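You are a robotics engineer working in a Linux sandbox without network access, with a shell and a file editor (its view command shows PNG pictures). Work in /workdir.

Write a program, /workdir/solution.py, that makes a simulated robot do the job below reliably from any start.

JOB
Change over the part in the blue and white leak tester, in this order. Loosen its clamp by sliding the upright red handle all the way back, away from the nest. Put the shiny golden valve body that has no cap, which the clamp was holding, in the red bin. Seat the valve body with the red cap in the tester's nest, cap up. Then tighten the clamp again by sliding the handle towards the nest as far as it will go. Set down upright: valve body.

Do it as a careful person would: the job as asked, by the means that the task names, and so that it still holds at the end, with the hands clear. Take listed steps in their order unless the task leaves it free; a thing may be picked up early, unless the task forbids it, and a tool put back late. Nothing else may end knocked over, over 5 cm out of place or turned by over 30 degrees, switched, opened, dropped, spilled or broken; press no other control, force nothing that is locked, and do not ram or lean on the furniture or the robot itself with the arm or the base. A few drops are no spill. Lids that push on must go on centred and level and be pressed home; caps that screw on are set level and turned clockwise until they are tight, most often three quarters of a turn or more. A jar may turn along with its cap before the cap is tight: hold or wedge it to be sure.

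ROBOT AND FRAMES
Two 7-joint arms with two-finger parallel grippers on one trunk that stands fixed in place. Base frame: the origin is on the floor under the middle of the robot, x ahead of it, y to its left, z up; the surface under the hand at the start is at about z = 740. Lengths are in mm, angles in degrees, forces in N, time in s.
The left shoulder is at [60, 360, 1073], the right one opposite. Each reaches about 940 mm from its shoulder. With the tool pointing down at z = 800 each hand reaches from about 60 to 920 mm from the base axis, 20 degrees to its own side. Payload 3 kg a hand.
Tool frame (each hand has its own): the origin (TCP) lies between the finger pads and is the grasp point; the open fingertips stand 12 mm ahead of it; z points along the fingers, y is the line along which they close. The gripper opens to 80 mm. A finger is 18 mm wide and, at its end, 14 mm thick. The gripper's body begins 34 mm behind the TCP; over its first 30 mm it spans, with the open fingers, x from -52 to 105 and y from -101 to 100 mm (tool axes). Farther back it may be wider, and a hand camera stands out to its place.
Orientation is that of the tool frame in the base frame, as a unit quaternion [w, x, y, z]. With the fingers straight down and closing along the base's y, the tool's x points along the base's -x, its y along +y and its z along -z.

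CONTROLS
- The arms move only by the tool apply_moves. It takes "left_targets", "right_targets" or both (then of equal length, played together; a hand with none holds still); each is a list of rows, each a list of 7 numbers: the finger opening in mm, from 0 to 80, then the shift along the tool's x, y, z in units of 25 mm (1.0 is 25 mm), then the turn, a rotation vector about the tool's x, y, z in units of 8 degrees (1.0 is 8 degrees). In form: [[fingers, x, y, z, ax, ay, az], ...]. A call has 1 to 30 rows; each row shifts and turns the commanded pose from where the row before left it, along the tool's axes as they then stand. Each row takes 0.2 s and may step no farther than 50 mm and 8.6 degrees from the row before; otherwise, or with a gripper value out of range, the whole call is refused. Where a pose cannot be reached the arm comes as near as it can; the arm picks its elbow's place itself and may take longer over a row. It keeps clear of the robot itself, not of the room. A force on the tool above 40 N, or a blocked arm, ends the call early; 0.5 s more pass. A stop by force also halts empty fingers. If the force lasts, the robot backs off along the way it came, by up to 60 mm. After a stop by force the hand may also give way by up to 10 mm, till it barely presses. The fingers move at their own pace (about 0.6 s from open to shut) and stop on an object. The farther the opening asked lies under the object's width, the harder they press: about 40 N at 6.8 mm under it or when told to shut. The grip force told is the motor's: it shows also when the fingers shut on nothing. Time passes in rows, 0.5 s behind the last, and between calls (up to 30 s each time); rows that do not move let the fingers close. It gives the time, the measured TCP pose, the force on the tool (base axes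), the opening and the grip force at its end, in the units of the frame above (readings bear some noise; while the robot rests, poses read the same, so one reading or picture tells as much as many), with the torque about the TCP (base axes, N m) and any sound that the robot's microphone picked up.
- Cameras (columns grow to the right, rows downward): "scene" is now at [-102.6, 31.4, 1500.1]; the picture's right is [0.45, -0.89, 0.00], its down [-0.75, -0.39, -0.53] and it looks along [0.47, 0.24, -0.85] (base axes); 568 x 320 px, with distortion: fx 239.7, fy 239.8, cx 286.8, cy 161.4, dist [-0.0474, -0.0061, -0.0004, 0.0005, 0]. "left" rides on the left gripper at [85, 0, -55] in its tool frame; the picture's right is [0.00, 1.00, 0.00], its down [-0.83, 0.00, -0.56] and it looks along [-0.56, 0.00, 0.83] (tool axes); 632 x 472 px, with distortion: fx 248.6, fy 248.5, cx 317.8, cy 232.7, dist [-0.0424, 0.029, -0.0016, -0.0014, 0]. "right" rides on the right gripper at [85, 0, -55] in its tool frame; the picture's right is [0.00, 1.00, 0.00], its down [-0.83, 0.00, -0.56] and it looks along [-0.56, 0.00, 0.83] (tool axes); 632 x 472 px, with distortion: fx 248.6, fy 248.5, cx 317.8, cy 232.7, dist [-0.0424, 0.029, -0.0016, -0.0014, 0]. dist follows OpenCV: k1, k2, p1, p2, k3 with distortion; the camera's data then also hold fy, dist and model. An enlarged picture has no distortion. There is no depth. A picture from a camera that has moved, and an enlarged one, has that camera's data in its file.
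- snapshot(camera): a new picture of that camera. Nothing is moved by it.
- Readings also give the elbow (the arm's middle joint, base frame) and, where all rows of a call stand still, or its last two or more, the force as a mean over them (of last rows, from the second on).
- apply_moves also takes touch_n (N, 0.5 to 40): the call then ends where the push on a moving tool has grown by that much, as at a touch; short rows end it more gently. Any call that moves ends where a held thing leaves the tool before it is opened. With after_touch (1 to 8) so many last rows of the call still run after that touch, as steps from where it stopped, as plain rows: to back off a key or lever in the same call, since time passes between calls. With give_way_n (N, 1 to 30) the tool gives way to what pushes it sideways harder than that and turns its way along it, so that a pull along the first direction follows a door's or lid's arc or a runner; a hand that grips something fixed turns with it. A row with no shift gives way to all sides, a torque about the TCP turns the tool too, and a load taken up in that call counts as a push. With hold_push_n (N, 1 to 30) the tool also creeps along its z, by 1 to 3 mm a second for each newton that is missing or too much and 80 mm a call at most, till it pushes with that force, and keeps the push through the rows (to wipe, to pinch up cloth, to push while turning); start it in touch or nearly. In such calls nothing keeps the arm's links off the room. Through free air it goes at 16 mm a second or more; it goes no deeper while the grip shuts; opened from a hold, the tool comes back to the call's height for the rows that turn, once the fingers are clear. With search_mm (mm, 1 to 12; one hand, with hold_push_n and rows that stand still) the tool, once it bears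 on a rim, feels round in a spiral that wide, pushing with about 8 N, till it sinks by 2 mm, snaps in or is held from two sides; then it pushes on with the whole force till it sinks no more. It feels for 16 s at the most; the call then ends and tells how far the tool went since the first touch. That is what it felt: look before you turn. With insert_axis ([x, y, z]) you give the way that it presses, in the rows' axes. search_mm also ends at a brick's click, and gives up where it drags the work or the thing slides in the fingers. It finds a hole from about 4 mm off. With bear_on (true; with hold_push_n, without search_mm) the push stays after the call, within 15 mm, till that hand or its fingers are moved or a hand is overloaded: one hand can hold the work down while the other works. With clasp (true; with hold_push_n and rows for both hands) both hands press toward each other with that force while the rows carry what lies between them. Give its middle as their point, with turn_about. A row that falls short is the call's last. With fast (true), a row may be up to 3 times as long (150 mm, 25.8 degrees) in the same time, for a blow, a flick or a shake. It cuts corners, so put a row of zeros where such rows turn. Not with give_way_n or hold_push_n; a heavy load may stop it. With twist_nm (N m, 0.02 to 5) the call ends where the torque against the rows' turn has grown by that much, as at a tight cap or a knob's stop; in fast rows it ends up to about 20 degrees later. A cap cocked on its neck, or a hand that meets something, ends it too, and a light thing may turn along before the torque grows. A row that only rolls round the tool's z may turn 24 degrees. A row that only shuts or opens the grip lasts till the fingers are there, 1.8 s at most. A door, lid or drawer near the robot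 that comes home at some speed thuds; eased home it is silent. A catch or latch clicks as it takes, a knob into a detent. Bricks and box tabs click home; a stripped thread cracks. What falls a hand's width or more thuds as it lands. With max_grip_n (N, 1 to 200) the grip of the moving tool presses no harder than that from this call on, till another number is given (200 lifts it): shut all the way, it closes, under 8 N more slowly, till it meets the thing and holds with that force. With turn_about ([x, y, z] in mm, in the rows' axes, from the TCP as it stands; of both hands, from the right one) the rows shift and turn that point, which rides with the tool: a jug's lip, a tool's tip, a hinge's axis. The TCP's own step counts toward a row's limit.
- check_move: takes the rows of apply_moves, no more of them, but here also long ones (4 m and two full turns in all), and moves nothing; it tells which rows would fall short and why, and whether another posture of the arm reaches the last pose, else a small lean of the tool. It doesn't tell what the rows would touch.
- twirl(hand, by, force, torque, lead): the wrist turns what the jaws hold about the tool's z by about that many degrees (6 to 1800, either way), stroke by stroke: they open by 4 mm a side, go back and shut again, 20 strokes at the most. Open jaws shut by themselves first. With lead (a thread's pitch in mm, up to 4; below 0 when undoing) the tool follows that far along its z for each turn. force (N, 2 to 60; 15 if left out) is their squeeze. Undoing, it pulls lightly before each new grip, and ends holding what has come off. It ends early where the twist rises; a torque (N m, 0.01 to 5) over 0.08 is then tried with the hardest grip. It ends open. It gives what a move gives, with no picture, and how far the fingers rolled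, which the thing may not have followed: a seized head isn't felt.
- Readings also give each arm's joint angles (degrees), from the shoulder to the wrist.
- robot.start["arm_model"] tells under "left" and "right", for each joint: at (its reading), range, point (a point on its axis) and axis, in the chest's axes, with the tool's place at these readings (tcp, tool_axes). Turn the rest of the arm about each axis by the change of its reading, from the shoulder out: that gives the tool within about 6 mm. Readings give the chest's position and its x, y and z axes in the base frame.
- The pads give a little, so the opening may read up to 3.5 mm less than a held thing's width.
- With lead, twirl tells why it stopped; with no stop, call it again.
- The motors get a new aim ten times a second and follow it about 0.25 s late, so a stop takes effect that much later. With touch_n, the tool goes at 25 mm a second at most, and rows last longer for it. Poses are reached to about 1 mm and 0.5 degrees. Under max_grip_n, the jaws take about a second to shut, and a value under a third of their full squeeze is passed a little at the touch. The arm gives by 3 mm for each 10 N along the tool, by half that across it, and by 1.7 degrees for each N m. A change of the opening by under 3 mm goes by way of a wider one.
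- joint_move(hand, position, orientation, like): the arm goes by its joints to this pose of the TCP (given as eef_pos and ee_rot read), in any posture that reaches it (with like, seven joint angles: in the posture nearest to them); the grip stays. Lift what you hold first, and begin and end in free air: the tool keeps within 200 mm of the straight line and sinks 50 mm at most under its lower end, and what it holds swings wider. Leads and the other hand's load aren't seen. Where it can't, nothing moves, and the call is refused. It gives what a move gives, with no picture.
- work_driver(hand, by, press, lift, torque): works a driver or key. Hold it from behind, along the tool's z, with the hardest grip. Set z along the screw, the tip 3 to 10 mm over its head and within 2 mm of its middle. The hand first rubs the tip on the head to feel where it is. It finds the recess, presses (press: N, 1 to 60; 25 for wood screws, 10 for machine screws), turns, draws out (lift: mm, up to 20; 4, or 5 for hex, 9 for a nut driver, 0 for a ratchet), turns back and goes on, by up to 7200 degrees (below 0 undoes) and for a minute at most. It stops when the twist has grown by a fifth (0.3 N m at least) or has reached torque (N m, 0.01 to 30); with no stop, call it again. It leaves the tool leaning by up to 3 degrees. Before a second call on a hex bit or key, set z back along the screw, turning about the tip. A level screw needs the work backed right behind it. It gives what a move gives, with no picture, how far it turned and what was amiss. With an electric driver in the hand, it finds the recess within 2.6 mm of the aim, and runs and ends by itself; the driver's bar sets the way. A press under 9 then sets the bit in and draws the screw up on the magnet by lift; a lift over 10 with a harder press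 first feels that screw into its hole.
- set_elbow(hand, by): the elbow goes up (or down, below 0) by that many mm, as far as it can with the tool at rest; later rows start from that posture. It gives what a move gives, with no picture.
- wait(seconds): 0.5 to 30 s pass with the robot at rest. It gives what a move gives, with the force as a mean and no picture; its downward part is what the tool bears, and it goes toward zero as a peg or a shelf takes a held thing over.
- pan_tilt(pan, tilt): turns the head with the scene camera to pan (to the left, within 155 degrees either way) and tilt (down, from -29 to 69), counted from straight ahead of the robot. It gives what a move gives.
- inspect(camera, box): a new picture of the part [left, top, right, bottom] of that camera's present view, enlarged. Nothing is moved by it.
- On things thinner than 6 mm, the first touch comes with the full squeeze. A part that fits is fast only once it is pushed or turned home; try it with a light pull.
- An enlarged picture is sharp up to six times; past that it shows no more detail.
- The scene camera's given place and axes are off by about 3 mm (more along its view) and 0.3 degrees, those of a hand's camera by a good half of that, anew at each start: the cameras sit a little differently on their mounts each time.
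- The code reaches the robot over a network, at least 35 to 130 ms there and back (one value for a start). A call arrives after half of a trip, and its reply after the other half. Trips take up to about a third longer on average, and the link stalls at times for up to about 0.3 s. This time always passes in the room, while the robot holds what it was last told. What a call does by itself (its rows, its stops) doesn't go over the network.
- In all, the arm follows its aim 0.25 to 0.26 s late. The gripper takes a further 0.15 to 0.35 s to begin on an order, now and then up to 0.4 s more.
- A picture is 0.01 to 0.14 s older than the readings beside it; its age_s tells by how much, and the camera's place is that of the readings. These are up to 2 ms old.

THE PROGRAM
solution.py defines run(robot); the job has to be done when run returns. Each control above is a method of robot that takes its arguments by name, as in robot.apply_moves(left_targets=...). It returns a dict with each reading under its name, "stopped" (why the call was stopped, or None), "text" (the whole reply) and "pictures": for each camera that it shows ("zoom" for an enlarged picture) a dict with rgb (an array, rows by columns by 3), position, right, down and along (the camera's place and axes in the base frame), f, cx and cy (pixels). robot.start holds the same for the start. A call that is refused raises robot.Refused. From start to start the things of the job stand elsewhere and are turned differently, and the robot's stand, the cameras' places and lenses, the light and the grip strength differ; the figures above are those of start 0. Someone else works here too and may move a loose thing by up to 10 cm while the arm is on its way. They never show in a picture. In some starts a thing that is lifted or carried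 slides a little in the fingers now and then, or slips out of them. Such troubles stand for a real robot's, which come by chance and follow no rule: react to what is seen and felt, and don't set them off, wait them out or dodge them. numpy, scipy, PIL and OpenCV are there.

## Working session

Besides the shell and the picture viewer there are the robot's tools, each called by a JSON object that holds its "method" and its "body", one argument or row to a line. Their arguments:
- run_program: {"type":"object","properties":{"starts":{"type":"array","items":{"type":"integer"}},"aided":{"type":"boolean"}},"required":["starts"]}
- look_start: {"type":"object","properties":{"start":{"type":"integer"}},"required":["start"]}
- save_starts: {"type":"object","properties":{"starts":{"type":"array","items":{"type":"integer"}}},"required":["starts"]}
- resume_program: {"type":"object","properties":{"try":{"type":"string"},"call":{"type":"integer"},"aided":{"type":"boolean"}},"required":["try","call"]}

Start 0 reads:
clock: 0.0
left_eef_pos: [517.0, 246.9, 1023.8]
left_ee_rot: [0.0, 0.0, 1.0, 0.0]
left_wrist_force: [-0.7, -0.6, 0.2]
left_torque: [0.04, 0.04, 0.0]
left_width: 80.0
left_grip_force: 0.1
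left_joint angles: [8.2, -9.8, 5.6, 137.1, 1.2, 52.6, 13.0]
left_elbow: [83.6, 348.2, 1396.8]
right_eef_pos: [590.2, -232.9, 1095.7]
right_ee_rot: [0.0, 0.0, 1.0, 0.0]
right_wrist_force: [0.7, 0.0, -0.2]
right_torque: [0.01, 0.01, 0.01]
right_width: 79.9
right_grip_force: 0.0
right_joint angles: [8.8, -1.5, 4.7, 116.6, 0.1, 64.9, 13.4]
right_elbow: [131.5, -339.1, 1394.2]
chest position: [-0.0, -0.2, 1073.1]
chest axes: [[1.0, -0.0002, 0.0], [0.0002, 1.0, 0.0], [0.0, 0.0, 1.0]]
head pan, tilt: [27.1, 57.9]
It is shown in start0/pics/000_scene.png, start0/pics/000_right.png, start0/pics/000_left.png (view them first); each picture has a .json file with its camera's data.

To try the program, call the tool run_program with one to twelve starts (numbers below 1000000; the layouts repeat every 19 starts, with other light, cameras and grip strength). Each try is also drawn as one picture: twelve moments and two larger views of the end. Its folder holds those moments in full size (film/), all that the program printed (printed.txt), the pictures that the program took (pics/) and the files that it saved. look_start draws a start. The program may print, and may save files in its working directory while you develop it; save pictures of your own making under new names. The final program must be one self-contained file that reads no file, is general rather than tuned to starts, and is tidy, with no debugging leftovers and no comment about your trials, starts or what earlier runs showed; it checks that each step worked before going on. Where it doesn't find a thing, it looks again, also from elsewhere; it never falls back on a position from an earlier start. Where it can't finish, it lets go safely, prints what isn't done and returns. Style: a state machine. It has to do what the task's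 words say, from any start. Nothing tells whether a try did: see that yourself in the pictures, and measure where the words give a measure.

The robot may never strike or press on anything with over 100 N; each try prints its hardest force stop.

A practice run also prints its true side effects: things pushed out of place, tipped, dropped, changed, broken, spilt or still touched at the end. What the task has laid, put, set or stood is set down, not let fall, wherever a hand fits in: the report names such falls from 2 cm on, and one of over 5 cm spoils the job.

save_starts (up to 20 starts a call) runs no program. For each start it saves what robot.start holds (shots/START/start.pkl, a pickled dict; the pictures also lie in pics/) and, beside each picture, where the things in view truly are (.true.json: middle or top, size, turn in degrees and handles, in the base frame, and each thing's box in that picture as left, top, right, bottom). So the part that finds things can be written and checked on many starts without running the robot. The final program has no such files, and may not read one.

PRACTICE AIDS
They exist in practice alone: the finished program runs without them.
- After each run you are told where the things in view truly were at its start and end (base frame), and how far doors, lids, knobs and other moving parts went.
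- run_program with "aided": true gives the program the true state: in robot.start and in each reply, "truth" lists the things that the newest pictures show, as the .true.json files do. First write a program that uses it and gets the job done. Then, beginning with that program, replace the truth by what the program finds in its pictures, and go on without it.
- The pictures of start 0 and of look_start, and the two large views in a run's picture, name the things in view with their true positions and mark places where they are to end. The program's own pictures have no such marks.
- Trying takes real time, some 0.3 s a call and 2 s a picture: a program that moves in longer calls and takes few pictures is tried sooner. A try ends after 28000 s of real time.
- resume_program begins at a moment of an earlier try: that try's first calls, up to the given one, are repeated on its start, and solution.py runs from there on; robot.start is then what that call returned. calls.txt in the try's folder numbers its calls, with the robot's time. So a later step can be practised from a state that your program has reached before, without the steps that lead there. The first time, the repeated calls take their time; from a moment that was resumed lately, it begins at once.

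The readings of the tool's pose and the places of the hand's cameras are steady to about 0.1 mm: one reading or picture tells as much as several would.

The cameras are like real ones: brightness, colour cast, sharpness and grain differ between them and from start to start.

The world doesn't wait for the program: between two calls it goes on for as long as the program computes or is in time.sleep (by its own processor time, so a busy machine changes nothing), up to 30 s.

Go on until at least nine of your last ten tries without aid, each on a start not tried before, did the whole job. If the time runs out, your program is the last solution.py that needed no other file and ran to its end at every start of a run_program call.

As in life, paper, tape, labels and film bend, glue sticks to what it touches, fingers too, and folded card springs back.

```bash
cd /workdir; ls -laR . | head -50; cat start0/pics/*.json; nproc; free -g; python3 -c "import cv2, scipy, numpy; print(cv2.__version__, scipy.__version__, numpy.__version__)"; pip list 2>/dev/null
```

```text
.:
total 16
drwxr-xr-x  4 agent agent 4096 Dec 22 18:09 .
drwxr-xr-x 22 root  root  4096 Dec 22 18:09 ..
drwxr-xr-x  2 agent agent 4096 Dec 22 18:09 pics
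drwxr-xr-x  3 agent agent 4096 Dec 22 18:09 start0

./pics:
total 8
drwxr-xr-x 2 agent agent 4096 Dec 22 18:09 .
drwxr-xr-x 4 agent agent 4096 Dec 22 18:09 ..

./start0:
total 12
drwxr-xr-x 3 agent agent 4096 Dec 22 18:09 .
drwxr-xr-x 4 agent agent 4096 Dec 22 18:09 ..
drwxr-xr-x 2 agent agent 4096 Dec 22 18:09 pics

./start0/pics:
total 1028
drwxr-xr-x 2 agent agent   4096 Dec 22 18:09 .
drwxr-xr-x 3 agent agent   4096 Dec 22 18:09 ..
-rw-r--r-- 1 agent agent    271 Jan  1  1970 000_left.json
-rw-r--r-- 1 agent agent 370114 Jan  1  1970 000_left.png
-rw-r--r-- 1 agent agent    273 Jan  1  1970 000_right.json
-rw-r--r-- 1 agent agent 375069 Jan  1  1970 000_right.png
-rw-r--r-- 1 agent agent    276 Jan  1  1970 000_scene.json
-rw-r--r-- 1 agent agent 278786 Jan  1  1970 000_scene.png
{"position": [432.2, 247.1, 1079.4], "right": [0.0005, 1.0, 0.0011], "down": [0.8267, -0.001, 0.5627], "along": [0.5627, 0.0007, -0.8267], "f": 248.6, "cx": 317.8, "cy": 232.7, "fy": 248.5, "dist": [-0.0424, 0.029, -0.0016, -0.0014, 0], "model": "radial", "age_s": 0.025}{"position": [504.5, -233.0, 1151.0], "right": [0.0003, 1.0, 0.0009], "down": [0.8269, -0.0008, 0.5625], "along": [0.5625, 0.0006, -0.8269], "f": 248.6, "cx": 317.8, "cy": 232.7, "fy": 248.5, "dist": [-0.0424, 0.029, -0.0016, -0.0014, 0], "model": "radial", "age_s": 0.035}{"position": [-102.6, 31.4, 1500.1], "right": [0.4548, -0.8906, 0.0], "down": [-0.7544, -0.3853, -0.5315], "along": [0.4733, 0.2417, -0.8471], "f": 239.7, "cx": 286.8, "cy": 161.4, "fy": 239.8, "dist": [-0.0474, -0.0061, -0.0004, 0.0005, 0], "model": "radial", "age_s": 0.036}2
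               total        used        free      shared  buff/cache   available
Mem:               3           0           3           0           0           3
Swap:              0           0           0
4.12.0 1.16.1 2.3.5
```

View /workdir/start0/pics/000_scene.png

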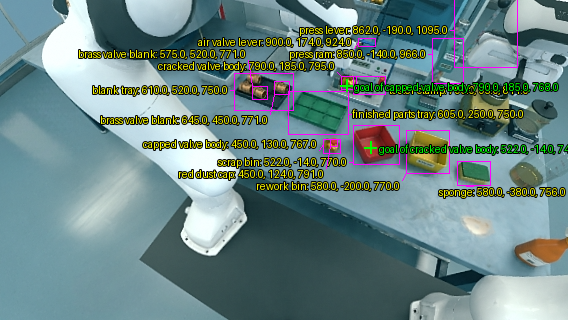

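View /workdir/start0/pics/000_right.png

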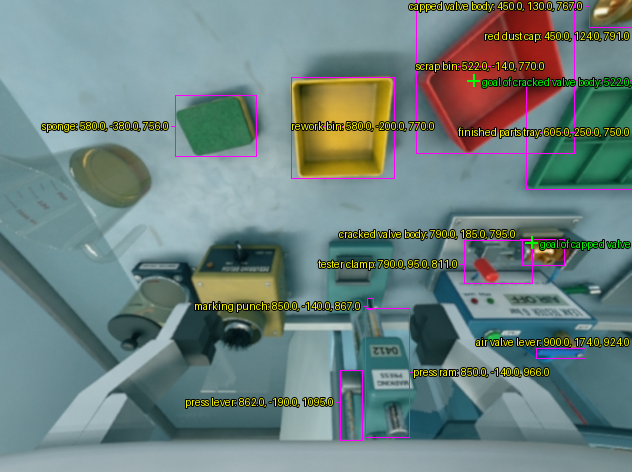

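View /workdir/start0/pics/000_left.png

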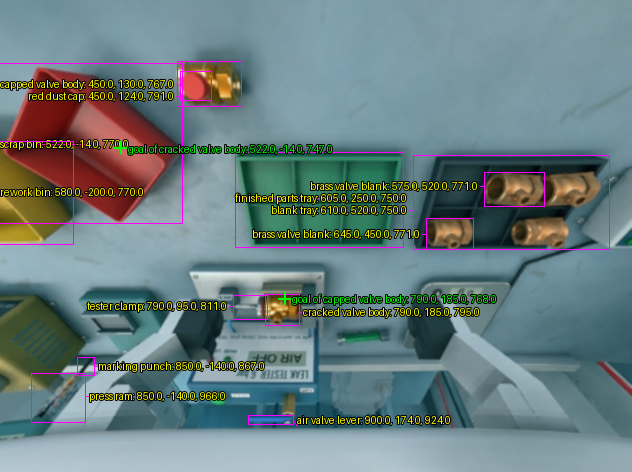

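{"method": "save_starts", "body": {
  "starts": [0,1,2,3,4,5,6,7,8,9,10,11,12,13,14,15,16,17,18]
}}

```text
shots/0: start.pkl, pics/000_scene.true.json, pics/000_right.true.json, pics/000_left.true.json
shots/1: start.pkl, pics/000_scene.true.json, pics/000_right.true.json, pics/000_left.true.json
shots/2: start.pkl, pics/000_scene.true.json, pics/000_right.true.json, pics/000_left.true.json
shots/3: start.pkl, pics/000_scene.true.json, pics/000_right.true.json, pics/000_left.true.json
shots/4: start.pkl, pics/000_scene.true.json, pics/000_right.true.json, pics/000_left.true.json
shots/5: start.pkl, pics/000_scene.true.json, pics/000_right.true.json, pics/000_left.true.json
shots/6: start.pkl, pics/000_scene.true.json, pics/000_right.true.json, pics/000_left.true.json
shots/7: start.pkl, pics/000_scene.true.json, pics/000_right.true.json, pics/000_left.true.json
shots/8: start.pkl, pics/000_scene.true.json, pics/000_right.true.json, pics/000_left.true.json
shots/9: start.pkl, pics/000_scene.true.json, pics/000_right.true.json, pics/000_left.true.json
shots/10: start.pkl, pics/000_scene.true.json, pics/000_right.true.json, pics/000_left.true.json
shots/11: start.pkl, pics/000_scene.true.json, pics/000_right.true.json, pics/000_left.true.json
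shots/12: start.pkl, pics/000_scene.true.json, pics/000_right.true.json, pics/000_left.true.json
shots/13: start.pkl, pics/000_scene.true.json, pics/000_right.true.json, pics/000_left.true.json
shots/14: start.pkl, pics/000_scene.true.json, pics/000_right.true.json, pics/000_left.true.json
shots/15: start.pkl, pics/000_scene.true.json, pics/000_right.true.json, pics/000_left.true.json
shots/16: start.pkl, pics/000_scene.true.json, pics/000_right.true.json, pics/000_left.true.json
shots/17: start.pkl, pics/000_scene.true.json, pics/000_right.true.json, pics/000_left.true.json
shots/18: start.pkl, pics/000_scene.true.json, pics/000_right.true.json, pics/000_left.true.json
```

```bash
cd /workdir; ls shots/0 shots/0/pics; cat shots/0/pics/000_scene.true.json; echo; cat shots/0/pics/000_left.true.json; python3 -c "
import pickle
d=pickle.load(open('shots/0/start.pkl','rb'))
for k,v in d.items():
    if k=='pictures':
        for c,p in v.items(): print(c,{kk:(vv if kk!='rgb' else vv.shape) for kk,vv in p.items()})
    else: print(k,repr(v))
"
```

```text
shots/0:
pics
start.pkl

shots/0/pics:
000_left.json
000_left.png
000_left.true.json
000_right.json
000_right.png
000_right.true.json
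000_scene.json
000_scene.png
000_scene.true.json
{"time_s": 0.0, "things": [{"name": "tester clamp", "centre": [790.0, 95.0, 811.0], "handles": [[790.0, 54.0, 845.0]], "moves": "slides", "axis": [0.0, 1.0, 0.0], "now": 27.0, "shut_open": [0.0, 35.0], "box": [353, 76, 385, 94]}, {"name": "cracked valve body", "centre": [790.0, 185.0, 795.0], "size": [54.0, 43.0, 55.0], "yaw": -90.0, "tilt": 0, "foot_top_z": [768.0, 823.0], "box": [341, 76, 356, 89]}, {"name": "scrap bin", "centre": [522.0, -14.0, 770.0], "size": [125.0, 125.0, 60.0], "yaw": 132.0, "tilt": 0, "foot_top_z": [740.0, 800.0], "box": [353, 125, 399, 164]}, {"name": "capped valve body", "centre": [450.0, 130.0, 767.0], "size": [54.0, 43.0, 55.0], "yaw": -90.0, "tilt": 0, "foot_top_z": [740.0, 795.0], "box": [323, 139, 340, 153]}, {"name": "leak tester nest", "top": [790.0, 185.0, 768.0], "size": [60.0, 49.0], "yaw": -90.0}, {"name": "red dust cap", "centre": [450.0, 124.0, 791.0], "size": [25.0, 25.0, 13.0], "yaw": -90.0, "tilt": 0, "foot_top_z": [785.0, 798.0], "box": [330, 139, 337, 146]}, {"name": "press lever", "centre": [862.0, -190.0, 1095.0], "handles": [[845.0, -194.0, 1200.0]], "moves": "turns", "axis": [0.0, -1.0, 0.0], "pivot": [880.0, -182.0, 980.0], "now": -0.0, "shut_open": [0.0, 100.0], "box": [454, -10, 517, 67]}, {"name": "finished parts tray", "centre": [605.0, 250.0, 750.0], "size": [218.0, 148.0, 20.0], "yaw": -90.0, "tilt": 0, "foot_top_z": [740.0, 760.0], "box": [288, 91, 348, 134]}, {"name": "press ram", "centre": [850.0, -140.0, 966.0], "moves": "slides", "axis": [0.0, 0.0, -1.0], "now": 0.0, "shut_open": [0.0, 42.0], "box": [432, 38, 463, 83]}, {"name": "rework bin", "centre": [580.0, -200.0, 770.0], "size": [125.0, 125.0, 60.0], "yaw": -88.0, "tilt": 0, "foot_top_z": [740.0, 800.0], "box":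 [406, 130, 449, 173]}, {"name": "brass valve blank", "centre": [645.0, 450.0, 771.0], "size": [54.0, 43.0, 55.0], "yaw": -88.0, "tilt": 0, "foot_top_z": [744.0, 798.0], "box": [274, 81, 289, 94]}, {"name": "marking punch", "centre": [850.0, -140.0, 867.0], "moves": "slides", "axis": [0.0, 0.0, 1.0], "now": -0.0, "shut_open": [0.0, 5.0]}, {"name": "sponge", "centre": [580.0, -380.0, 756.0], "corners": [[619.0, -418.0, 743.0], [600.0, -330.0, 743.0], [541.0, -342.0, 743.0], [560.0, -430.0, 769.0]], "top_z": 772.0, "box": [457, 161, 490, 185]}, {"name": "brass valve blank", "centre": [575.0, 520.0, 771.0], "size": [54.0, 43.0, 55.0], "yaw": -96.0, "tilt": 0, "foot_top_z": [744.0, 798.0], "box": [252, 86, 267, 99]}, {"name": "blank tray", "centre": [610.0, 520.0, 750.0], "size": [218.0, 148.0, 20.0], "yaw": -90.0, "tilt": 0, "foot_top_z": [740.0, 760.0], "box": [234, 73, 293, 110]}, {"name": "air valve lever", "centre": [900.0, 174.0, 924.0], "handles": [[900.0, 156.0, 924.0]], "moves": "turns", "axis": [0.0, 0.0, -1.0], "pivot": [900.0, 200.0, 890.0], "now": 0.0, "shut_open": [0.0, 90.0], "box": [358, 38, 375, 46]}]}
{"time_s": 0.0, "things": [{"name": "tester clamp", "centre": [790.0, 95.0, 811.0], "handles": [[790.0, 54.0, 845.0]], "moves": "slides", "axis": [0.0, 1.0, 0.0], "now": 27.0, "shut_open": [0.0, 35.0], "box": [233, 295, 267, 319]}, {"name": "cracked valve body", "centre": [790.0, 185.0, 795.0], "size": [54.0, 43.0, 55.0], "yaw": -90.0, "tilt": 0, "foot_top_z": [768.0, 823.0], "box": [265, 294, 299, 325]}, {"name": "scrap bin", "centre": [522.0, -14.0, 770.0], "size": [125.0, 125.0, 60.0], "yaw": 132.0, "tilt": 0, "foot_top_z": [740.0, 800.0], "box": [-3, 63, 182, 223]}, {"name": "capped valve body", "centre": [450.0, 130.0, 767.0], "size": [54.0, 43.0, 55.0],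 "yaw": -90.0, "tilt": 0, "foot_top_z": [740.0, 795.0], "box": [177, 61, 241, 106]}, {"name": "leak tester nest", "top": [790.0, 185.0, 768.0], "size": [60.0, 49.0], "yaw": -90.0}, {"name": "red dust cap", "centre": [450.0, 124.0, 791.0], "size": [25.0, 25.0, 13.0], "yaw": -90.0, "tilt": 0, "foot_top_z": [785.0, 798.0], "box": [180, 71, 211, 100]}, {"name": "press lever", "centre": [862.0, -190.0, 1095.0], "handles": [[845.0, -194.0, 1200.0]], "moves": "turns", "axis": [0.0, -1.0, 0.0], "pivot": [880.0, -182.0, 980.0], "now": -0.0, "shut_open": [0.0, 100.0]}, {"name": "finished parts tray", "centre": [605.0, 250.0, 750.0], "size": [218.0, 148.0, 20.0], "yaw": -90.0, "tilt": 0, "foot_top_z": [740.0, 760.0], "box": [235, 152, 403, 247]}, {"name": "press ram", "centre": [850.0, -140.0, 966.0], "moves": "slides", "axis": [0.0, 0.0, -1.0], "now": 0.0, "shut_open": [0.0, 42.0], "box": [31, 373, 85, 422]}, {"name": "rework bin", "centre": [580.0, -200.0, 770.0], "size": [125.0, 125.0, 60.0], "yaw": -88.0, "tilt": 0, "foot_top_z": [740.0, 800.0], "box": [-21, 141, 73, 244]}, {"name": "brass valve blank", "centre": [645.0, 450.0, 771.0], "size": [54.0, 43.0, 55.0], "yaw": -88.0, "tilt": 0, "foot_top_z": [744.0, 798.0], "box": [426, 218, 473, 249]}, {"name": "marking punch", "centre": [850.0, -140.0, 867.0], "moves": "slides", "axis": [0.0, 0.0, 1.0], "now": -0.0, "shut_open": [0.0, 5.0], "box": [77, 357, 94, 375]}, {"name": "sponge", "centre": [580.0, -380.0, 756.0], "corners": [[619.0, -418.0, 743.0], [600.0, -330.0, 743.0], [541.0, -342.0, 743.0], [560.0, -430.0, 769.0]], "top_z": 772.0}, {"name": "brass valve blank", "centre": [575.0, 520.0, 771.0], "size": [54.0, 43.0, 55.0], "yaw": -96.0, "tilt": 0, "foot_top_z": [744.0, 798.0], "box": [484, 172, 544, 206]}, {"name": "blank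 tray", "centre": [610.0, 520.0, 750.0], "size": [218.0, 148.0, 20.0], "yaw": -90.0, "tilt": 0, "foot_top_z": [740.0, 760.0], "box": [413, 155, 609, 249]}, {"name": "air valve lever", "centre": [900.0, 174.0, 924.0], "handles": [[900.0, 156.0, 924.0]], "moves": "turns", "axis": [0.0, 0.0, -1.0], "pivot": [900.0, 200.0, 890.0], "now": 0.0, "shut_open": [0.0, 90.0], "box": [248, 415, 293, 424]}]}stopped None
text 'clock: 0.0\nleft_eef_pos: [517.0, 246.9, 1023.8]\nleft_ee_rot: [0.0, 0.0, 1.0, 0.0]\nleft_wrist_force: [-0.7, -0.6, 0.2]\nleft_torque: [0.04, 0.04, 0.0]\nleft_width: 80.0\nleft_grip_force: 0.1\nleft_joint angles: [8.2, -9.8, 5.6, 137.1, 1.2, 52.6, 13.0]\nleft_elbow: [83.6, 348.2, 1396.8]\nright_eef_pos: [590.2, -232.9, 1095.7]\nright_ee_rot: [0.0, 0.0, 1.0, 0.0]\nright_wrist_force: [0.7, 0.0, -0.2]\nright_torque: [0.01, 0.01, 0.01]\nright_width: 79.9\nright_grip_force: 0.0\nright_joint angles: [8.8, -1.5, 4.7, 116.6, 0.1, 64.9, 13.4]\nright_elbow: [131.5, -339.1, 1394.2]\nchest position: [-0.0, -0.2, 1073.1]\nchest axes: [[1.0, -0.0002, 0.0], [0.0002, 1.0, 0.0], [0.0, 0.0, 1.0]]\nhead pan, tilt: [27.1, 57.9]'
clock 0.0
left_eef_pos [517.0, 246.9, 1023.8]
left_ee_rot [0.0, 0.0, 1.0, 0.0]
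left_wrist_force [-0.7, -0.6, 0.2]
left_torque [0.04, 0.04, 0.0]
left_width 80.0
left_grip_force 0.1
left_joint angles [8.2, -9.8, 5.6, 137.1, 1.2, 52.6, 13.0]
left_elbow [83.6, 348.2, 1396.8]
right_eef_pos [590.2, -232.9, 1095.7]
right_ee_rot [0.0, 0.0, 1.0, 0.0]
right_wrist_force [0.7, 0.0, -0.2]
right_torque [0.01, 0.01, 0.01]
right_width 79.9
right_grip_force 0.0
right_joint angles [8.8, -1.5, 4.7, 116.6, 0.1, 64.9, 13.4]
right_elbow [131.5, -339.1, 1394.2]
chest position [-0.0, -0.2, 1073.1]
chest axes [[1.0, -0.0002, 0.0], [0.0002, 1.0, 0.0], [0.0, 0.0, 1.0]]
head pan, tilt [27.1, 57.9]
scene {'position': array([-102.6,   31.4, 1500.1]), 'right': array([ 0.4548, -0.8906,  0.    ]), 'down': array([-0.7544, -0.3853, -0.5315]), 'along': array([ 0.4733,  0.2417, -0.8471]), 'f': 239.7, 'cx': 286.8, 'cy': 161.4, 'fy': 239.8, 'dist': array([-0.0474, -0.0061, -0.0004,  0.0005,  0.    ]), 'model': 'radial', 'age_s': 0.036, 'rgb': (320, 568, 3)}
right {'position': array([ 504.5, -233. , 1151. ]), 'right': array([3.e-04, 1.e+00, 9.e-04]), 'down': array([ 8.269e-01, -8.000e-04,  5.625e-01]), 'along': array([ 5.625e-01,  6.000e-04, -8.269e-01]), 'f': 248.6, 'cx': 317.8, 'cy': 232.7, 'fy': 248.5, 'dist': array([-0.0424,  0.029 , -0.0016, -0.0014,  0.    ]), 'model': 'radial', 'age_s': 0.035, 'rgb': (472, 632, 3)}
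left {'position': array([ 432.2,  247.1, 1079.4]), 'right': array([5.0e-04, 1.0e+00, 1.1e-03]), 'down': array([ 0.8267, -0.001 ,  0.5627]), 'along': array([ 5.627e-01,  7.000e-04, -8.267e-01]), 'f': 248.6, 'cx': 317.8, 'cy': 232.7, 'fy': 248.5, 'dist': array([-0.0424,  0.029 , -0.0016, -0.0014,  0.    ]), 'model': 'radial', 'age_s': 0.025, 'rgb': (472, 632, 3)}
arm_model {'left': {'at': [8.19, -9.81, 5.59, 137.15, 1.2, 52.62, 12.95], 'range': [[-164.0, 164.0], [-99.0, 99.0], [-164.0, 164.0], [6.0, 174.0], [-164.0, 164.0], [-33.0, 179.0], [-209.0, 119.0]], 'point': [[60.0, 360.0, 0.0], [60.0, 360.0, 0.0], [6.7, 367.7, 311.4], [85.6, 348.2, 325.4], [431.4, 266.8, 157.8], [431.4, 266.8, 157.8], [517.2, 247.1, 50.8]], 'axis': [[0.0, 0.0, -1.0], [0.1424, 0.9898, 0.0], [0.1687, -0.0243, -0.9854], [0.2367, 0.9715, 0.0166], [-0.7744, 0.1783, 0.607], [0.2244, 0.9745, 0.0], [-0.0001, 0.0, 1.0]], 'slides': [False, False, False, False, False, False, False], 'tcp': [517.2, 247.1, -49.2], 'tool_axes': [[-1.0, 0.0002, -0.0001], [0.0002, 1.0, 0.0], [0.0001, 0.0, -1.0]]}, 'right': {'at': [8.81, -1.47, 4.66, 116.57, 0.13, 64.9, 13.42], 'range': [[-164.0, 164.0], [-99.0, 99.0], [-164.0, 164.0], [6.0, 174.0], [-164.0, 164.0], [-33.0, 179.0], [-209.0, 119.0]], 'point': [[60.0, -360.0, 0.0], [60.0, -360.0, 0.0], [52.0, -361.2, 315.9], [132.2, -342.0, 318.0], [504.4, -253.1, 229.8], [504.4, -253.1, 229.8], [590.0, -232.7, 122.8]], 'axis': [[0.0, 0.0, 1.0], [-0.1532, 0.9882, 0.0], [-0.0254, -0.0039, 0.9997], [-0.2329, 0.9725, -0.0021], [0.8809, 0.2101, -0.4242], [-0.232, 0.9727, 0.0], [-0.0001, -0.0001, -1.0]], 'slides': [False, False, False, False, False, False, False], 'tcp': [590.0, -232.7, 22.8], 'tool_axes': [[-1.0, 0.0001, 0.0001], [0.0001, 1.0, -0.0001], [-0.0001, -0.0001, -1.0]]}}
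```

```bash
cd /workdir; cat > summ.py <<'E'
import json,pickle,sys,glob,os
for s in map(int,sys.argv[1:]):
    T={}
    for c in ['scene','left','right']:
        for t in json.load(open(f'shots/{s}/pics/000_{c}.true.json'))['things']:
            T.setdefault((t['name'],tuple(t.get('centre',t.get('top')))),t)
    d=pickle.load(open(f'shots/{s}/start.pkl','rb'))
    print('==',s,'L',d['left_eef_pos'],d['left_ee_rot'],'R',d['right_eef_pos'],d['head pan, tilt'],d['chest position'])
    for (n,c),t in sorted(T.items()):
        if n in('tester clamp','cracked valve body','scrap bin','capped valve body','leak tester nest','red dust cap','rework bin'):
            print('   ',n,c,{k:v for k,v in t.items() if k in('handles','axis','now','shut_open','yaw','size','tilt')})
    print('    other:',[(n,tuple(int(x) for x in c)) for (n,c) in sorted(T) if n not in('tester clamp','cracked valve body','scrap bin','capped valve body','leak tester nest','red dust cap','rework bin','brass valve blank','marking punch','press ram')])
E
python3 summ.py $(seq 0 18)
```

```text
== 0 L [517.0, 246.9, 1023.8] [0.0, 0.0, 1.0, 0.0] R [590.2, -232.9, 1095.7] [27.1, 57.9] [-0.0, -0.2, 1073.1]
    capped valve body (450.0, 130.0, 767.0) {'size': [54.0, 43.0, 55.0], 'yaw': -90.0, 'tilt': 0}
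    cracked valve body (790.0, 185.0, 795.0) {'size': [54.0, 43.0, 55.0], 'yaw': -90.0, 'tilt': 0}
    leak tester nest (790.0, 185.0, 768.0) {'size': [60.0, 49.0], 'yaw': -90.0}
    red dust cap (450.0, 124.0, 791.0) {'size': [25.0, 25.0, 13.0], 'yaw': -90.0, 'tilt': 0}
    rework bin (580.0, -200.0, 770.0) {'size': [125.0, 125.0, 60.0], 'yaw': -88.0, 'tilt': 0}
    scrap bin (522.0, -14.0, 770.0) {'size': [125.0, 125.0, 60.0], 'yaw': 132.0, 'tilt': 0}
    tester clamp (790.0, 95.0, 811.0) {'handles': [[790.0, 54.0, 845.0]], 'axis': [0.0, 1.0, 0.0], 'now': 27.0, 'shut_open': [0.0, 35.0]}
    other: [('air valve lever', (900, 174, 924)), ('blank tray', (610, 520, 750)), ('finished parts tray', (605, 250, 750)), ('press lever', (862, -190, 1095)), ('sponge', (580, -380, 756))]
== 1 L [535.3, 273.1, 1032.9] [0.0, 0.0, 1.0, 0.0] R [497.0, -182.1, 1063.0] [12.8, 49.7] [-0.0, -0.1, 1073.0]
    capped valve body (400.0, 80.0, 767.0) {'size': [54.0, 43.0, 55.0], 'yaw': -90.0, 'tilt': 0}
    cracked valve body (740.0, 135.0, 795.0) {'size': [54.0, 43.0, 55.0], 'yaw': -90.0, 'tilt': 0}
    leak tester nest (740.0, 135.0, 768.0) {'size': [60.0, 49.0], 'yaw': -90.0}
    red dust cap (400.0, 74.0, 791.0) {'size': [25.0, 25.0, 13.0], 'yaw': -90.0, 'tilt': 0}
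    rework bin (530.0, -250.0, 770.0) {'size': [125.0, 125.0, 60.0], 'yaw': -88.0, 'tilt': 0}
    scrap bin (396.0, -59.0, 770.0) {'size': [125.0, 125.0, 60.0], 'yaw': 19.0, 'tilt': 0}
    tester clamp (740.0, 45.0, 811.0) {'handles': [[740.0, 4.0, 845.0]], 'axis': [0.0, 1.0, 0.0], 'now': 27.0, 'shut_open': [0.0, 35.0]}
    other: [('air valve lever', (850, 124, 924)), ('bench scale tare button', (739, 425, 759)), ('blank tray', (560, 470, 750)), ('finished parts tray', (555, 200, 750)), ('press lever', (812, -240, 1095))]
== 2 L [593.3, 215.2, 1013.2] [0.0, 0.0, 1.0, 0.0] R [595.4, -232.4, 1065.9] [-2.0, 51.4] [0.0, -0.1, 1073.0]
    capped valve body (400.0, 80.0, 767.0) {'size': [54.0, 43.0, 55.0], 'yaw': -90.0, 'tilt': 0}
    cracked valve body (740.0, 135.0, 795.0) {'size': [54.0, 43.0, 55.0], 'yaw': -90.0, 'tilt': 0}
    leak tester nest (740.0, 135.0, 768.0) {'size': [60.0, 49.0], 'yaw': -90.0}
    red dust cap (400.0, 74.0, 791.0) {'size': [25.0, 25.0, 13.0], 'yaw': -90.0, 'tilt': 0}
    rework bin (530.0, -250.0, 770.0) {'size': [125.0, 125.0, 60.0], 'yaw': -88.0, 'tilt': 0}
    scrap bin (346.0, -51.0, 770.0) {'size': [125.0, 125.0, 60.0], 'yaw': 13.0, 'tilt': 0}
    tester clamp (740.0, 45.0, 811.0) {'handles': [[740.0, 4.0, 845.0]], 'axis': [0.0, 1.0, 0.0], 'now': 27.0, 'shut_open': [0.0, 35.0]}
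    other: [('air valve lever', (850, 124, 924)), ('bench scale tare button', (739, 425, 759)), ('finished parts tray', (555, 200, 750)), ('press lever', (812, -240, 1095)), ('test button', (850, 30, 897))]
== 3 L [581.7, 185.8, 1084.9] [0.0, 0.0, 1.0, 0.0] R [655.5, -239.6, 1068.6] [22.0, 41.1] [-0.1, 0.1, 1073.0]
    capped valve body (400.0, 30.0, 767.0) {'size': [54.0, 43.0, 55.0], 'yaw': -90.0, 'tilt': 0}
    cracked valve body (740.0, 85.0, 795.0) {'size': [54.0, 43.0, 55.0], 'yaw': -90.0, 'tilt': 0}
    leak tester nest (740.0, 85.0, 768.0) {'size': [60.0, 49.0], 'yaw': -90.0}
    red dust cap (400.0, 24.0, 791.0) {'size': [25.0, 25.0, 13.0], 'yaw': -90.0, 'tilt': 0}
    rework bin (530.0, -300.0, 770.0) {'size': [125.0, 125.0, 60.0], 'yaw': -88.0, 'tilt': 0}
    scrap bin (607.0, -76.0, 770.0) {'size': [125.0, 125.0, 60.0], 'yaw': 37.0, 'tilt': 0}
    tester clamp (740.0, -5.0, 811.0) {'handles': [[740.0, -46.0, 845.0]], 'axis': [0.0, 1.0, 0.0], 'now': 27.0, 'shut_open': [0.0, 35.0]}
    other: [('air valve lever', (850, 74, 924)), ('brush switch', (747, -480, 780)), ('deburring brush', (870, -480, 883)), ('finished parts tray', (555, 150, 750)), ('press lever', (812, -290, 1095)), ('test button', (850, -20, 897))]
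== 4 L [631.8, 223.5, 1085.2] [0.0, 0.0, 1.0, 0.0] R [604.8, -269.5, 1108.5] [9.1, 58.8] [0.0, -0.2, 1073.1]
    capped valve body (400.0, 80.0, 767.0) {'size': [54.0, 43.0, 55.0], 'yaw': -90.0, 'tilt': 0}
    cracked valve body (740.0, 135.0, 795.0) {'size': [54.0, 43.0, 55.0], 'yaw': -90.0, 'tilt': 0}
    leak tester nest (740.0, 135.0, 768.0) {'size': [60.0, 49.0], 'yaw': -90.0}
    rework bin (530.0, -250.0, 770.0) {'size': [125.0, 125.0, 60.0], 'yaw': -88.0, 'tilt': 0}
    scrap bin (363.0, -240.0, 770.0) {'size': [125.0, 125.0, 60.0], 'yaw': 114.0, 'tilt': 0}
    tester clamp (740.0, 45.0, 811.0) {'handles': [[740.0, 4.0, 845.0]], 'axis': [0.0, 1.0, 0.0], 'now': 27.0, 'shut_open': [0.0, 35.0]}
    other: [('air valve lever', (850, 124, 924)), ('brush switch', (747, -430, 780)), ('deburring brush', (870, -430, 883)), ('finished parts tray', (555, 200, 750)), ('press lever', (812, -240, 1095)), ('sponge', (530, -430, 756)), ('test button', (850, 30, 897))]
== 5 L [531.3, 213.7, 1074.3] [0.0, 0.0, 1.0, 0.0] R [660.5, -216.8, 1063.4] [-1.6, 48.6] [0.1, 0.0, 1072.9]
    capped valve body (400.0, 80.0, 767.0) {'size': [54.0, 43.0, 55.0], 'yaw': -90.0, 'tilt': 0}
    cracked valve body (740.0, 135.0, 795.0) {'size': [54.0, 43.0, 55.0], 'yaw': -90.0, 'tilt': 0}
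    leak tester nest (740.0, 135.0, 768.0) {'size': [60.0, 49.0], 'yaw': -90.0}
    red dust cap (400.0, 74.0, 791.0) {'size': [25.0, 25.0, 13.0], 'yaw': -90.0, 'tilt': 0}
    rework bin (530.0, -250.0, 770.0) {'size': [125.0, 125.0, 60.0], 'yaw': -88.0, 'tilt': 0}
    scrap bin (432.0, -77.0, 770.0) {'size': [125.0, 125.0, 60.0], 'yaw': 86.0, 'tilt': 0}
    tester clamp (740.0, 45.0, 811.0) {'handles': [[740.0, 4.0, 845.0]], 'axis': [0.0, 1.0, 0.0], 'now': 27.0, 'shut_open': [0.0, 35.0]}
    other: [('air valve lever', (850, 124, 924)), ('brush switch', (747, -430, 780)), ('deburring brush', (870, -430, 883)), ('finished parts tray', (555, 200, 750)), ('press lever', (812, -240, 1095)), ('test button', (850, 30, 897))]
== 6 L [499.8, 274.1, 1052.0] [0.0, 0.0, 1.0, 0.0] R [490.8, -202.6, 1032.7] [-16.5, 49.6] [-0.1, -0.1, 1072.9]
    capped valve body (400.0, 80.0, 767.0) {'size': [54.0, 43.0, 55.0], 'yaw': -90.0, 'tilt': 0}
    cracked valve body (740.0, 135.0, 795.0) {'size': [54.0, 43.0, 55.0], 'yaw': -90.0, 'tilt': 0}
    leak tester nest (740.0, 135.0, 768.0) {'size': [60.0, 49.0], 'yaw': -90.0}
    red dust cap (400.0, 74.0, 791.0) {'size': [25.0, 25.0, 13.0], 'yaw': -90.0, 'tilt': 0}
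    rework bin (530.0, -250.0, 770.0) {'size': [125.0, 125.0, 60.0], 'yaw': -88.0, 'tilt': 0}
    scrap bin (334.0, -53.0, 770.0) {'size': [125.0, 125.0, 60.0], 'yaw': -155.0, 'tilt': 0}
    tester clamp (740.0, 45.0, 811.0) {'handles': [[740.0, 4.0, 845.0]], 'axis': [0.0, 1.0, 0.0], 'now': 27.0, 'shut_open': [0.0, 35.0]}
    other: [('blank tray', (560, 470, 750)), ('finished parts tray', (555, 200, 750)), ('press lever', (812, -240, 1095)), ('sponge', (530, -430, 756))]
== 7 L [635.3, 214.3, 1079.2] [0.0, 0.0, 1.0, 0.0] R [603.8, -272.1, 1032.0] [-1.6, 43.8] [-0.2, -0.1, 1073.1]
    capped valve body (400.0, 30.0, 767.0) {'size': [54.0, 43.0, 55.0], 'yaw': -90.0, 'tilt': 0}
    cracked valve body (740.0, 85.0, 795.0) {'size': [54.0, 43.0, 55.0], 'yaw': -90.0, 'tilt': 0}
    leak tester nest (740.0, 85.0, 768.0) {'size': [60.0, 49.0], 'yaw': -90.0}
    rework bin (530.0, -300.0, 770.0) {'size': [125.0, 125.0, 60.0], 'yaw': -88.0, 'tilt': 0}
    scrap bin (358.0, -101.0, 770.0) {'size': [125.0, 125.0, 60.0], 'yaw': 146.0, 'tilt': 0}
    tester clamp (740.0, -5.0, 811.0) {'handles': [[740.0, -46.0, 845.0]], 'axis': [0.0, 1.0, 0.0], 'now': 27.0, 'shut_open': [0.0, 35.0]}
    other: [('air valve lever', (850, 74, 924)), ('brush switch', (747, -480, 780)), ('deburring brush', (870, -480, 883)), ('finished parts tray', (555, 150, 750)), ('press lever', (812, -290, 1095)), ('sponge', (530, -480, 756)), ('test button', (850, -20, 897))]
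== 8 L [519.5, 285.1, 1056.0] [0.0, 0.0, 1.0, 0.0] R [488.7, -170.4, 1113.0] [-1.5, 46.1] [0.1, -0.0, 1073.0]
    capped valve body (450.0, 80.0, 767.0) {'size': [54.0, 43.0, 55.0], 'yaw': -90.0, 'tilt': 0}
    cracked valve body (790.0, 135.0, 795.0) {'size': [54.0, 43.0, 55.0], 'yaw': -90.0, 'tilt': 0}
    leak tester nest (790.0, 135.0, 768.0) {'size': [60.0, 49.0], 'yaw': -90.0}
    red dust cap (450.0, 74.0, 791.0) {'size': [25.0, 25.0, 13.0], 'yaw': -90.0, 'tilt': 0}
    rework bin (580.0, -250.0, 770.0) {'size': [125.0, 125.0, 60.0], 'yaw': -88.0, 'tilt': 0}
    scrap bin (652.0, -77.0, 770.0) {'size': [125.0, 125.0, 60.0], 'yaw': 151.0, 'tilt': 0}
    tester clamp (790.0, 45.0, 811.0) {'handles': [[790.0, 4.0, 845.0]], 'axis': [0.0, 1.0, 0.0], 'now': 27.0, 'shut_open': [0.0, 35.0]}
    other: [('bench scale tare button', (789, 425, 759)), ('blank tray', (610, 470, 750)), ('finished parts tray', (605, 200, 750)), ('press lever', (862, -240, 1095))]
== 9 L [461.3, 230.3, 1076.2] [0.0, 0.0, 1.0, 0.0] R [645.7, -170.4, 1052.2] [12.1, 57.5] [-0.1, -0.1, 1072.9]
    capped valve body (400.0, 130.0, 767.0) {'size': [54.0, 43.0, 55.0], 'yaw': -90.0, 'tilt': 0}
    cracked valve body (740.0, 185.0, 795.0) {'size': [54.0, 43.0, 55.0], 'yaw': -90.0, 'tilt': 0}
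    leak tester nest (740.0, 185.0, 768.0) {'size': [60.0, 49.0], 'yaw': -90.0}
    red dust cap (400.0, 124.0, 791.0) {'size': [25.0, 25.0, 13.0], 'yaw': -90.0, 'tilt': 0}
    rework bin (530.0, -200.0, 770.0) {'size': [125.0, 125.0, 60.0], 'yaw': -88.0, 'tilt': 0}
    scrap bin (364.0, -79.0, 770.0) {'size': [125.0, 125.0, 60.0], 'yaw': -115.0, 'tilt': 0}
    tester clamp (740.0, 95.0, 811.0) {'handles': [[740.0, 54.0, 845.0]], 'axis': [0.0, 1.0, 0.0], 'now': 27.0, 'shut_open': [0.0, 35.0]}
    other: [('brush switch', (747, -380, 780)), ('deburring brush', (870, -380, 883)), ('finished parts tray', (555, 250, 750)), ('press lever', (812, -190, 1095)), ('sponge', (530, -380, 756)), ('test button', (850, 80, 897))]
== 10 L [476.4, 322.9, 1019.4] [0.0, 0.0, 1.0, 0.0] R [657.8, -211.2, 1077.6] [-14.9, 45.1] [-0.0, 0.1, 1073.0]
    capped valve body (400.0, 130.0, 767.0) {'size': [54.0, 43.0, 55.0], 'yaw': -90.0, 'tilt': 0}
    cracked valve body (740.0, 185.0, 795.0) {'size': [54.0, 43.0, 55.0], 'yaw': -90.0, 'tilt': 0}
    leak tester nest (740.0, 185.0, 768.0) {'size': [60.0, 49.0], 'yaw': -90.0}
    red dust cap (400.0, 124.0, 791.0) {'size': [25.0, 25.0, 13.0], 'yaw': -90.0, 'tilt': 0}
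    rework bin (530.0, -200.0, 770.0) {'size': [125.0, 125.0, 60.0], 'yaw': -88.0, 'tilt': 0}
    scrap bin (500.0, -23.0, 770.0) {'size': [125.0, 125.0, 60.0], 'yaw': 97.0, 'tilt': 0}
    tester clamp (740.0, 95.0, 811.0) {'handles': [[740.0, 54.0, 845.0]], 'axis': [0.0, 1.0, 0.0], 'now': 27.0, 'shut_open': [0.0, 35.0]}
    other: [('blank tray', (560, 520, 750)), ('brush switch', (747, -380, 780)), ('deburring brush', (870, -380, 883)), ('finished parts tray', (555, 250, 750)), ('press lever', (812, -190, 1095))]
== 11 L [666.4, 210.3, 1115.4] [0.0, 0.0, 1.0, 0.0] R [588.8, -302.5, 1083.1] [15.4, 48.3] [-0.1, -0.0, 1073.0]
    capped valve body (400.0, 30.0, 767.0) {'size': [54.0, 43.0, 55.0], 'yaw': -90.0, 'tilt': 0}
    cracked valve body (740.0, 85.0, 795.0) {'size': [54.0, 43.0, 55.0], 'yaw': -90.0, 'tilt': 0}
    leak tester nest (740.0, 85.0, 768.0) {'size': [60.0, 49.0], 'yaw': -90.0}
    rework bin (530.0, -300.0, 770.0) {'size': [125.0, 125.0, 60.0], 'yaw': -88.0, 'tilt': 0}
    scrap bin (637.0, -143.0, 770.0) {'size': [125.0, 125.0, 60.0], 'yaw': -90.0, 'tilt': 0}
    tester clamp (740.0, -5.0, 811.0) {'handles': [[740.0, -46.0, 845.0]], 'axis': [0.0, 1.0, 0.0], 'now': 27.0, 'shut_open': [0.0, 35.0]}
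    other: [('air valve lever', (850, 74, 924)), ('brush switch', (747, -480, 780)), ('deburring brush', (870, -480, 883)), ('finished parts tray', (555, 150, 750)), ('press lever', (812, -290, 1095)), ('sponge', (530, -480, 756)), ('test button', (850, -20, 897))]
== 12 L [646.0, 224.9, 1110.2] [0.0, 0.0, 1.0, 0.0] R [493.3, -237.5, 1047.6] [-12.4, 54.5] [-0.0, -0.0, 1073.1]
    capped valve body (400.0, 30.0, 767.0) {'size': [54.0, 43.0, 55.0], 'yaw': -90.0, 'tilt': 0}
    cracked valve body (740.0, 85.0, 795.0) {'size': [54.0, 43.0, 55.0], 'yaw': -90.0, 'tilt': 0}
    leak tester nest (740.0, 85.0, 768.0) {'size': [60.0, 49.0], 'yaw': -90.0}
    red dust cap (400.0, 24.0, 791.0) {'size': [25.0, 25.0, 13.0], 'yaw': -90.0, 'tilt': 0}
    rework bin (530.0, -300.0, 770.0) {'size': [125.0, 125.0, 60.0], 'yaw': -88.0, 'tilt': 0}
    scrap bin (316.0, -217.0, 770.0) {'size': [125.0, 125.0, 60.0], 'yaw': 101.0, 'tilt': 0}
    tester clamp (740.0, -5.0, 811.0) {'handles': [[740.0, -46.0, 845.0]], 'axis': [0.0, 1.0, 0.0], 'now': 27.0, 'shut_open': [0.0, 35.0]}
    other: [('air valve lever', (850, 74, 924)), ('bench scale tare button', (739, 375, 759)), ('finished parts tray', (555, 150, 750)), ('press lever', (812, -290, 1095)), ('sponge', (530, -480, 756)), ('test button', (850, -20, 897))]
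== 13 L [579.8, 156.8, 1025.6] [0.0, 0.0, 1.0, 0.0] R [529.3, -240.4, 1114.9] [-15.8, 55.5] [-0.0, -0.1, 1073.0]
    capped valve body (400.0, 30.0, 767.0) {'size': [54.0, 43.0, 55.0], 'yaw': -90.0, 'tilt': 0}
    cracked valve body (740.0, 85.0, 795.0) {'size': [54.0, 43.0, 55.0], 'yaw': -90.0, 'tilt': 0}
    leak tester nest (740.0, 85.0, 768.0) {'size': [60.0, 49.0], 'yaw': -90.0}
    red dust cap (400.0, 24.0, 791.0) {'size': [25.0, 25.0, 13.0], 'yaw': -90.0, 'tilt': 0}
    rework bin (530.0, -300.0, 770.0) {'size': [125.0, 125.0, 60.0], 'yaw': -88.0, 'tilt': 0}
    scrap bin (300.0, -119.0, 770.0) {'size': [125.0, 125.0, 60.0], 'yaw': -160.0, 'tilt': 0}
    tester clamp (740.0, -5.0, 811.0) {'handles': [[740.0, -46.0, 845.0]], 'axis': [0.0, 1.0, 0.0], 'now': 27.0, 'shut_open': [0.0, 35.0]}
    other: [('air valve lever', (850, 74, 924)), ('bench scale tare button', (739, 375, 759)), ('finished parts tray', (555, 150, 750)), ('press lever', (812, -290, 1095)), ('test button', (850, -20, 897))]
== 14 L [547.0, 240.4, 1035.2] [0.0, 0.0, 1.0, 0.0] R [523.0, -233.4, 1104.7] [4.8, 54.1] [0.2, 0.2, 1073.0]
    capped valve body (400.0, 80.0, 767.0) {'size': [54.0, 43.0, 55.0], 'yaw': -90.0, 'tilt': 0}
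    cracked valve body (740.0, 135.0, 795.0) {'size': [54.0, 43.0, 55.0], 'yaw': -90.0, 'tilt': 0}
    leak tester nest (740.0, 135.0, 768.0) {'size': [60.0, 49.0], 'yaw': -90.0}
    red dust cap (400.0, 74.0, 791.0) {'size': [25.0, 25.0, 13.0], 'yaw': -90.0, 'tilt': 0}
    rework bin (530.0, -250.0, 770.0) {'size': [125.0, 125.0, 60.0], 'yaw': -88.0, 'tilt': 0}
    scrap bin (524.0, -37.0, 770.0) {'size': [125.0, 125.0, 60.0], 'yaw': 9.0, 'tilt': 0}
    tester clamp (740.0, 45.0, 811.0) {'handles': [[740.0, 4.0, 845.0]], 'axis': [0.0, 1.0, 0.0], 'now': 27.0, 'shut_open': [0.0, 35.0]}
    other: [('air valve lever', (850, 124, 924)), ('bench scale tare button', (739, 425, 759)), ('blank tray', (560, 470, 750)), ('finished parts tray', (555, 200, 750)), ('press lever', (812, -240, 1095))]
== 15 L [552.4, 318.0, 1113.2] [0.0, 0.0, 1.0, 0.0] R [623.7, -234.6, 1120.7] [0.4, 55.0] [0.0, -0.0, 1073.0]
    capped valve body (400.0, 130.0, 767.0) {'size': [54.0, 43.0, 55.0], 'yaw': -90.0, 'tilt': 0}
    cracked valve body (740.0, 185.0, 795.0) {'size': [54.0, 43.0, 55.0], 'yaw': -90.0, 'tilt': 0}
    leak tester nest (740.0, 185.0, 768.0) {'size': [60.0, 49.0], 'yaw': -90.0}
    rework bin (530.0, -200.0, 770.0) {'size': [125.0, 125.0, 60.0], 'yaw': -88.0, 'tilt': 0}
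    scrap bin (326.0, -8.0, 770.0) {'size': [125.0, 125.0, 60.0], 'yaw': 98.0, 'tilt': 0}
    tester clamp (740.0, 95.0, 811.0) {'handles': [[740.0, 54.0, 845.0]], 'axis': [0.0, 1.0, 0.0], 'now': 27.0, 'shut_open': [0.0, 35.0]}
    other: [('air valve lever', (850, 174, 924)), ('brush switch', (747, -380, 780)), ('deburring brush', (870, -380, 883)), ('finished parts tray', (555, 250, 750)), ('press lever', (812, -190, 1095)), ('sponge', (530, -380, 756))]
== 16 L [559.4, 144.1, 1112.4] [0.0, 0.0, 1.0, 0.0] R [456.6, -279.3, 1059.5] [-13.0, 54.2] [0.1, -0.2, 1073.0]
    capped valve body (450.0, 30.0, 767.0) {'size': [54.0, 43.0, 55.0], 'yaw': -90.0, 'tilt': 0}
    cracked valve body (790.0, 85.0, 795.0) {'size': [54.0, 43.0, 55.0], 'yaw': -90.0, 'tilt': 0}
    leak tester nest (790.0, 85.0, 768.0) {'size': [60.0, 49.0], 'yaw': -90.0}
    red dust cap (450.0, 24.0, 791.0) {'size': [25.0, 25.0, 13.0], 'yaw': -90.0, 'tilt': 0}
    rework bin (580.0, -300.0, 770.0) {'size': [125.0, 125.0, 60.0], 'yaw': -88.0, 'tilt': 0}
    scrap bin (376.0, -178.0, 770.0) {'size': [125.0, 125.0, 60.0], 'yaw': -171.0, 'tilt': 0}
    tester clamp (790.0, -5.0, 811.0) {'handles': [[790.0, -46.0, 845.0]], 'axis': [0.0, 1.0, 0.0], 'now': 27.0, 'shut_open': [0.0, 35.0]}
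    other: [('air valve lever', (900, 74, 924)), ('finished parts tray', (605, 150, 750)), ('press lever', (862, -290, 1095)), ('sponge', (580, -480, 756)), ('test button', (900, -20, 897))]
== 17 L [637.5, 231.8, 1015.2] [0.0, 0.0, 1.0, 0.0] R [533.8, -254.7, 1079.3] [23.3, 50.3] [-0.1, -0.1, 1072.9]
    capped valve body (400.0, 80.0, 767.0) {'size': [54.0, 43.0, 55.0], 'yaw': -90.0, 'tilt': 0}
    cracked valve body (740.0, 135.0, 795.0) {'size': [54.0, 43.0, 55.0], 'yaw': -90.0, 'tilt': 0}
    leak tester nest (740.0, 135.0, 768.0) {'size': [60.0, 49.0], 'yaw': -90.0}
    red dust cap (400.0, 74.0, 791.0) {'size': [25.0, 25.0, 13.0], 'yaw': -90.0, 'tilt': 0}
    rework bin (530.0, -250.0, 770.0) {'size': [125.0, 125.0, 60.0], 'yaw': -88.0, 'tilt': 0}
    scrap bin (403.0, -81.0, 770.0) {'size': [125.0, 125.0, 60.0], 'yaw': -123.0, 'tilt': 0}
    tester clamp (740.0, 45.0, 811.0) {'handles': [[740.0, 4.0, 845.0]], 'axis': [0.0, 1.0, 0.0], 'now': 27.0, 'shut_open': [0.0, 35.0]}
    other: [('air valve lever', (850, 124, 924)), ('bench scale tare button', (739, 425, 759)), ('finished parts tray', (555, 200, 750)), ('press lever', (812, -240, 1095)), ('sponge', (530, -430, 756))]
== 18 L [654.8, 233.4, 1104.7] [0.0, 0.0, 1.0, 0.0] R [553.1, -202.5, 1078.1] [-8.8, 44.3] [-0.1, -0.0, 1072.9]
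    capped valve body (400.0, 30.0, 767.0) {'size': [54.0, 43.0, 55.0], 'yaw': -90.0, 'tilt': 0}
    cracked valve body (740.0, 85.0, 795.0) {'size': [54.0, 43.0, 55.0], 'yaw': -90.0, 'tilt': 0}
    leak tester nest (740.0, 85.0, 768.0) {'size': [60.0, 49.0], 'yaw': -90.0}
    red dust cap (400.0, 24.0, 791.0) {'size': [25.0, 25.0, 13.0], 'yaw': -90.0, 'tilt': 0}
    rework bin (530.0, -300.0, 770.0) {'size': [125.0, 125.0, 60.0], 'yaw': -88.0, 'tilt': 0}
    scrap bin (678.0, -151.0, 770.0) {'size': [125.0, 125.0, 60.0], 'yaw': -90.0, 'tilt': 0}
    tester clamp (740.0, -5.0, 811.0) {'handles': [[740.0, -46.0, 845.0]], 'axis': [0.0, 1.0, 0.0], 'now': 27.0, 'shut_open': [0.0, 35.0]}
    other: [('air valve lever', (850, 74, 924)), ('bench scale tare button', (739, 375, 759)), ('finished parts tray', (555, 150, 750)), ('press lever', (812, -290, 1095)), ('test button', (850, -20, 897))]
```

```bash
cd /workdir; cat > mont.py <<'E'
import sys,cv2,numpy as np
def mont(files,out,cols=3,scale=1.0,labels=None):
    ims=[cv2.imread(f) if isinstance(f,str) else f for f in files]
    ims=[cv2.resize(i,None,fx=scale,fy=scale,interpolation=cv2.INTER_CUBIC if scale>1 else cv2.INTER_AREA) for i in ims]
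    h=max(i.shape[0] for i in ims);w=max(i.shape[1] for i in ims)
    rows=(len(ims)+cols-1)//cols
    M=np.zeros((rows*h,cols*w,3),np.uint8)
    for k,i in enumerate(ims):
        r,c=divmod(k,cols);M[r*h:r*h+i.shape[0],c*w:c*w+i.shape[1]]=i
        if labels: cv2.putText(M,str(labels[k]),(c*w+4,r*h+16),0,0.55,(0,255,255),2)
    cv2.imwrite(out,M)
if __name__=='__main__':
    mont(sys.argv[4:],sys.argv[1],int(sys.argv[2]),float(sys.argv[3]),labels=[f.split('/')[-1][:14] for f in sys.argv[4:]])
E
mkdir -p v; python3 -c "
from mont import mont
S=[1,2,3,8,11,18]
mont([f'shots/{s}/pics/000_left.png' for s in S],'v/a.png',3,1,S)
mont([f'shots/{s}/pics/000_scene.png' for s in S],'v/b.png',3,1,S)
"
```

```text
(no output)
```

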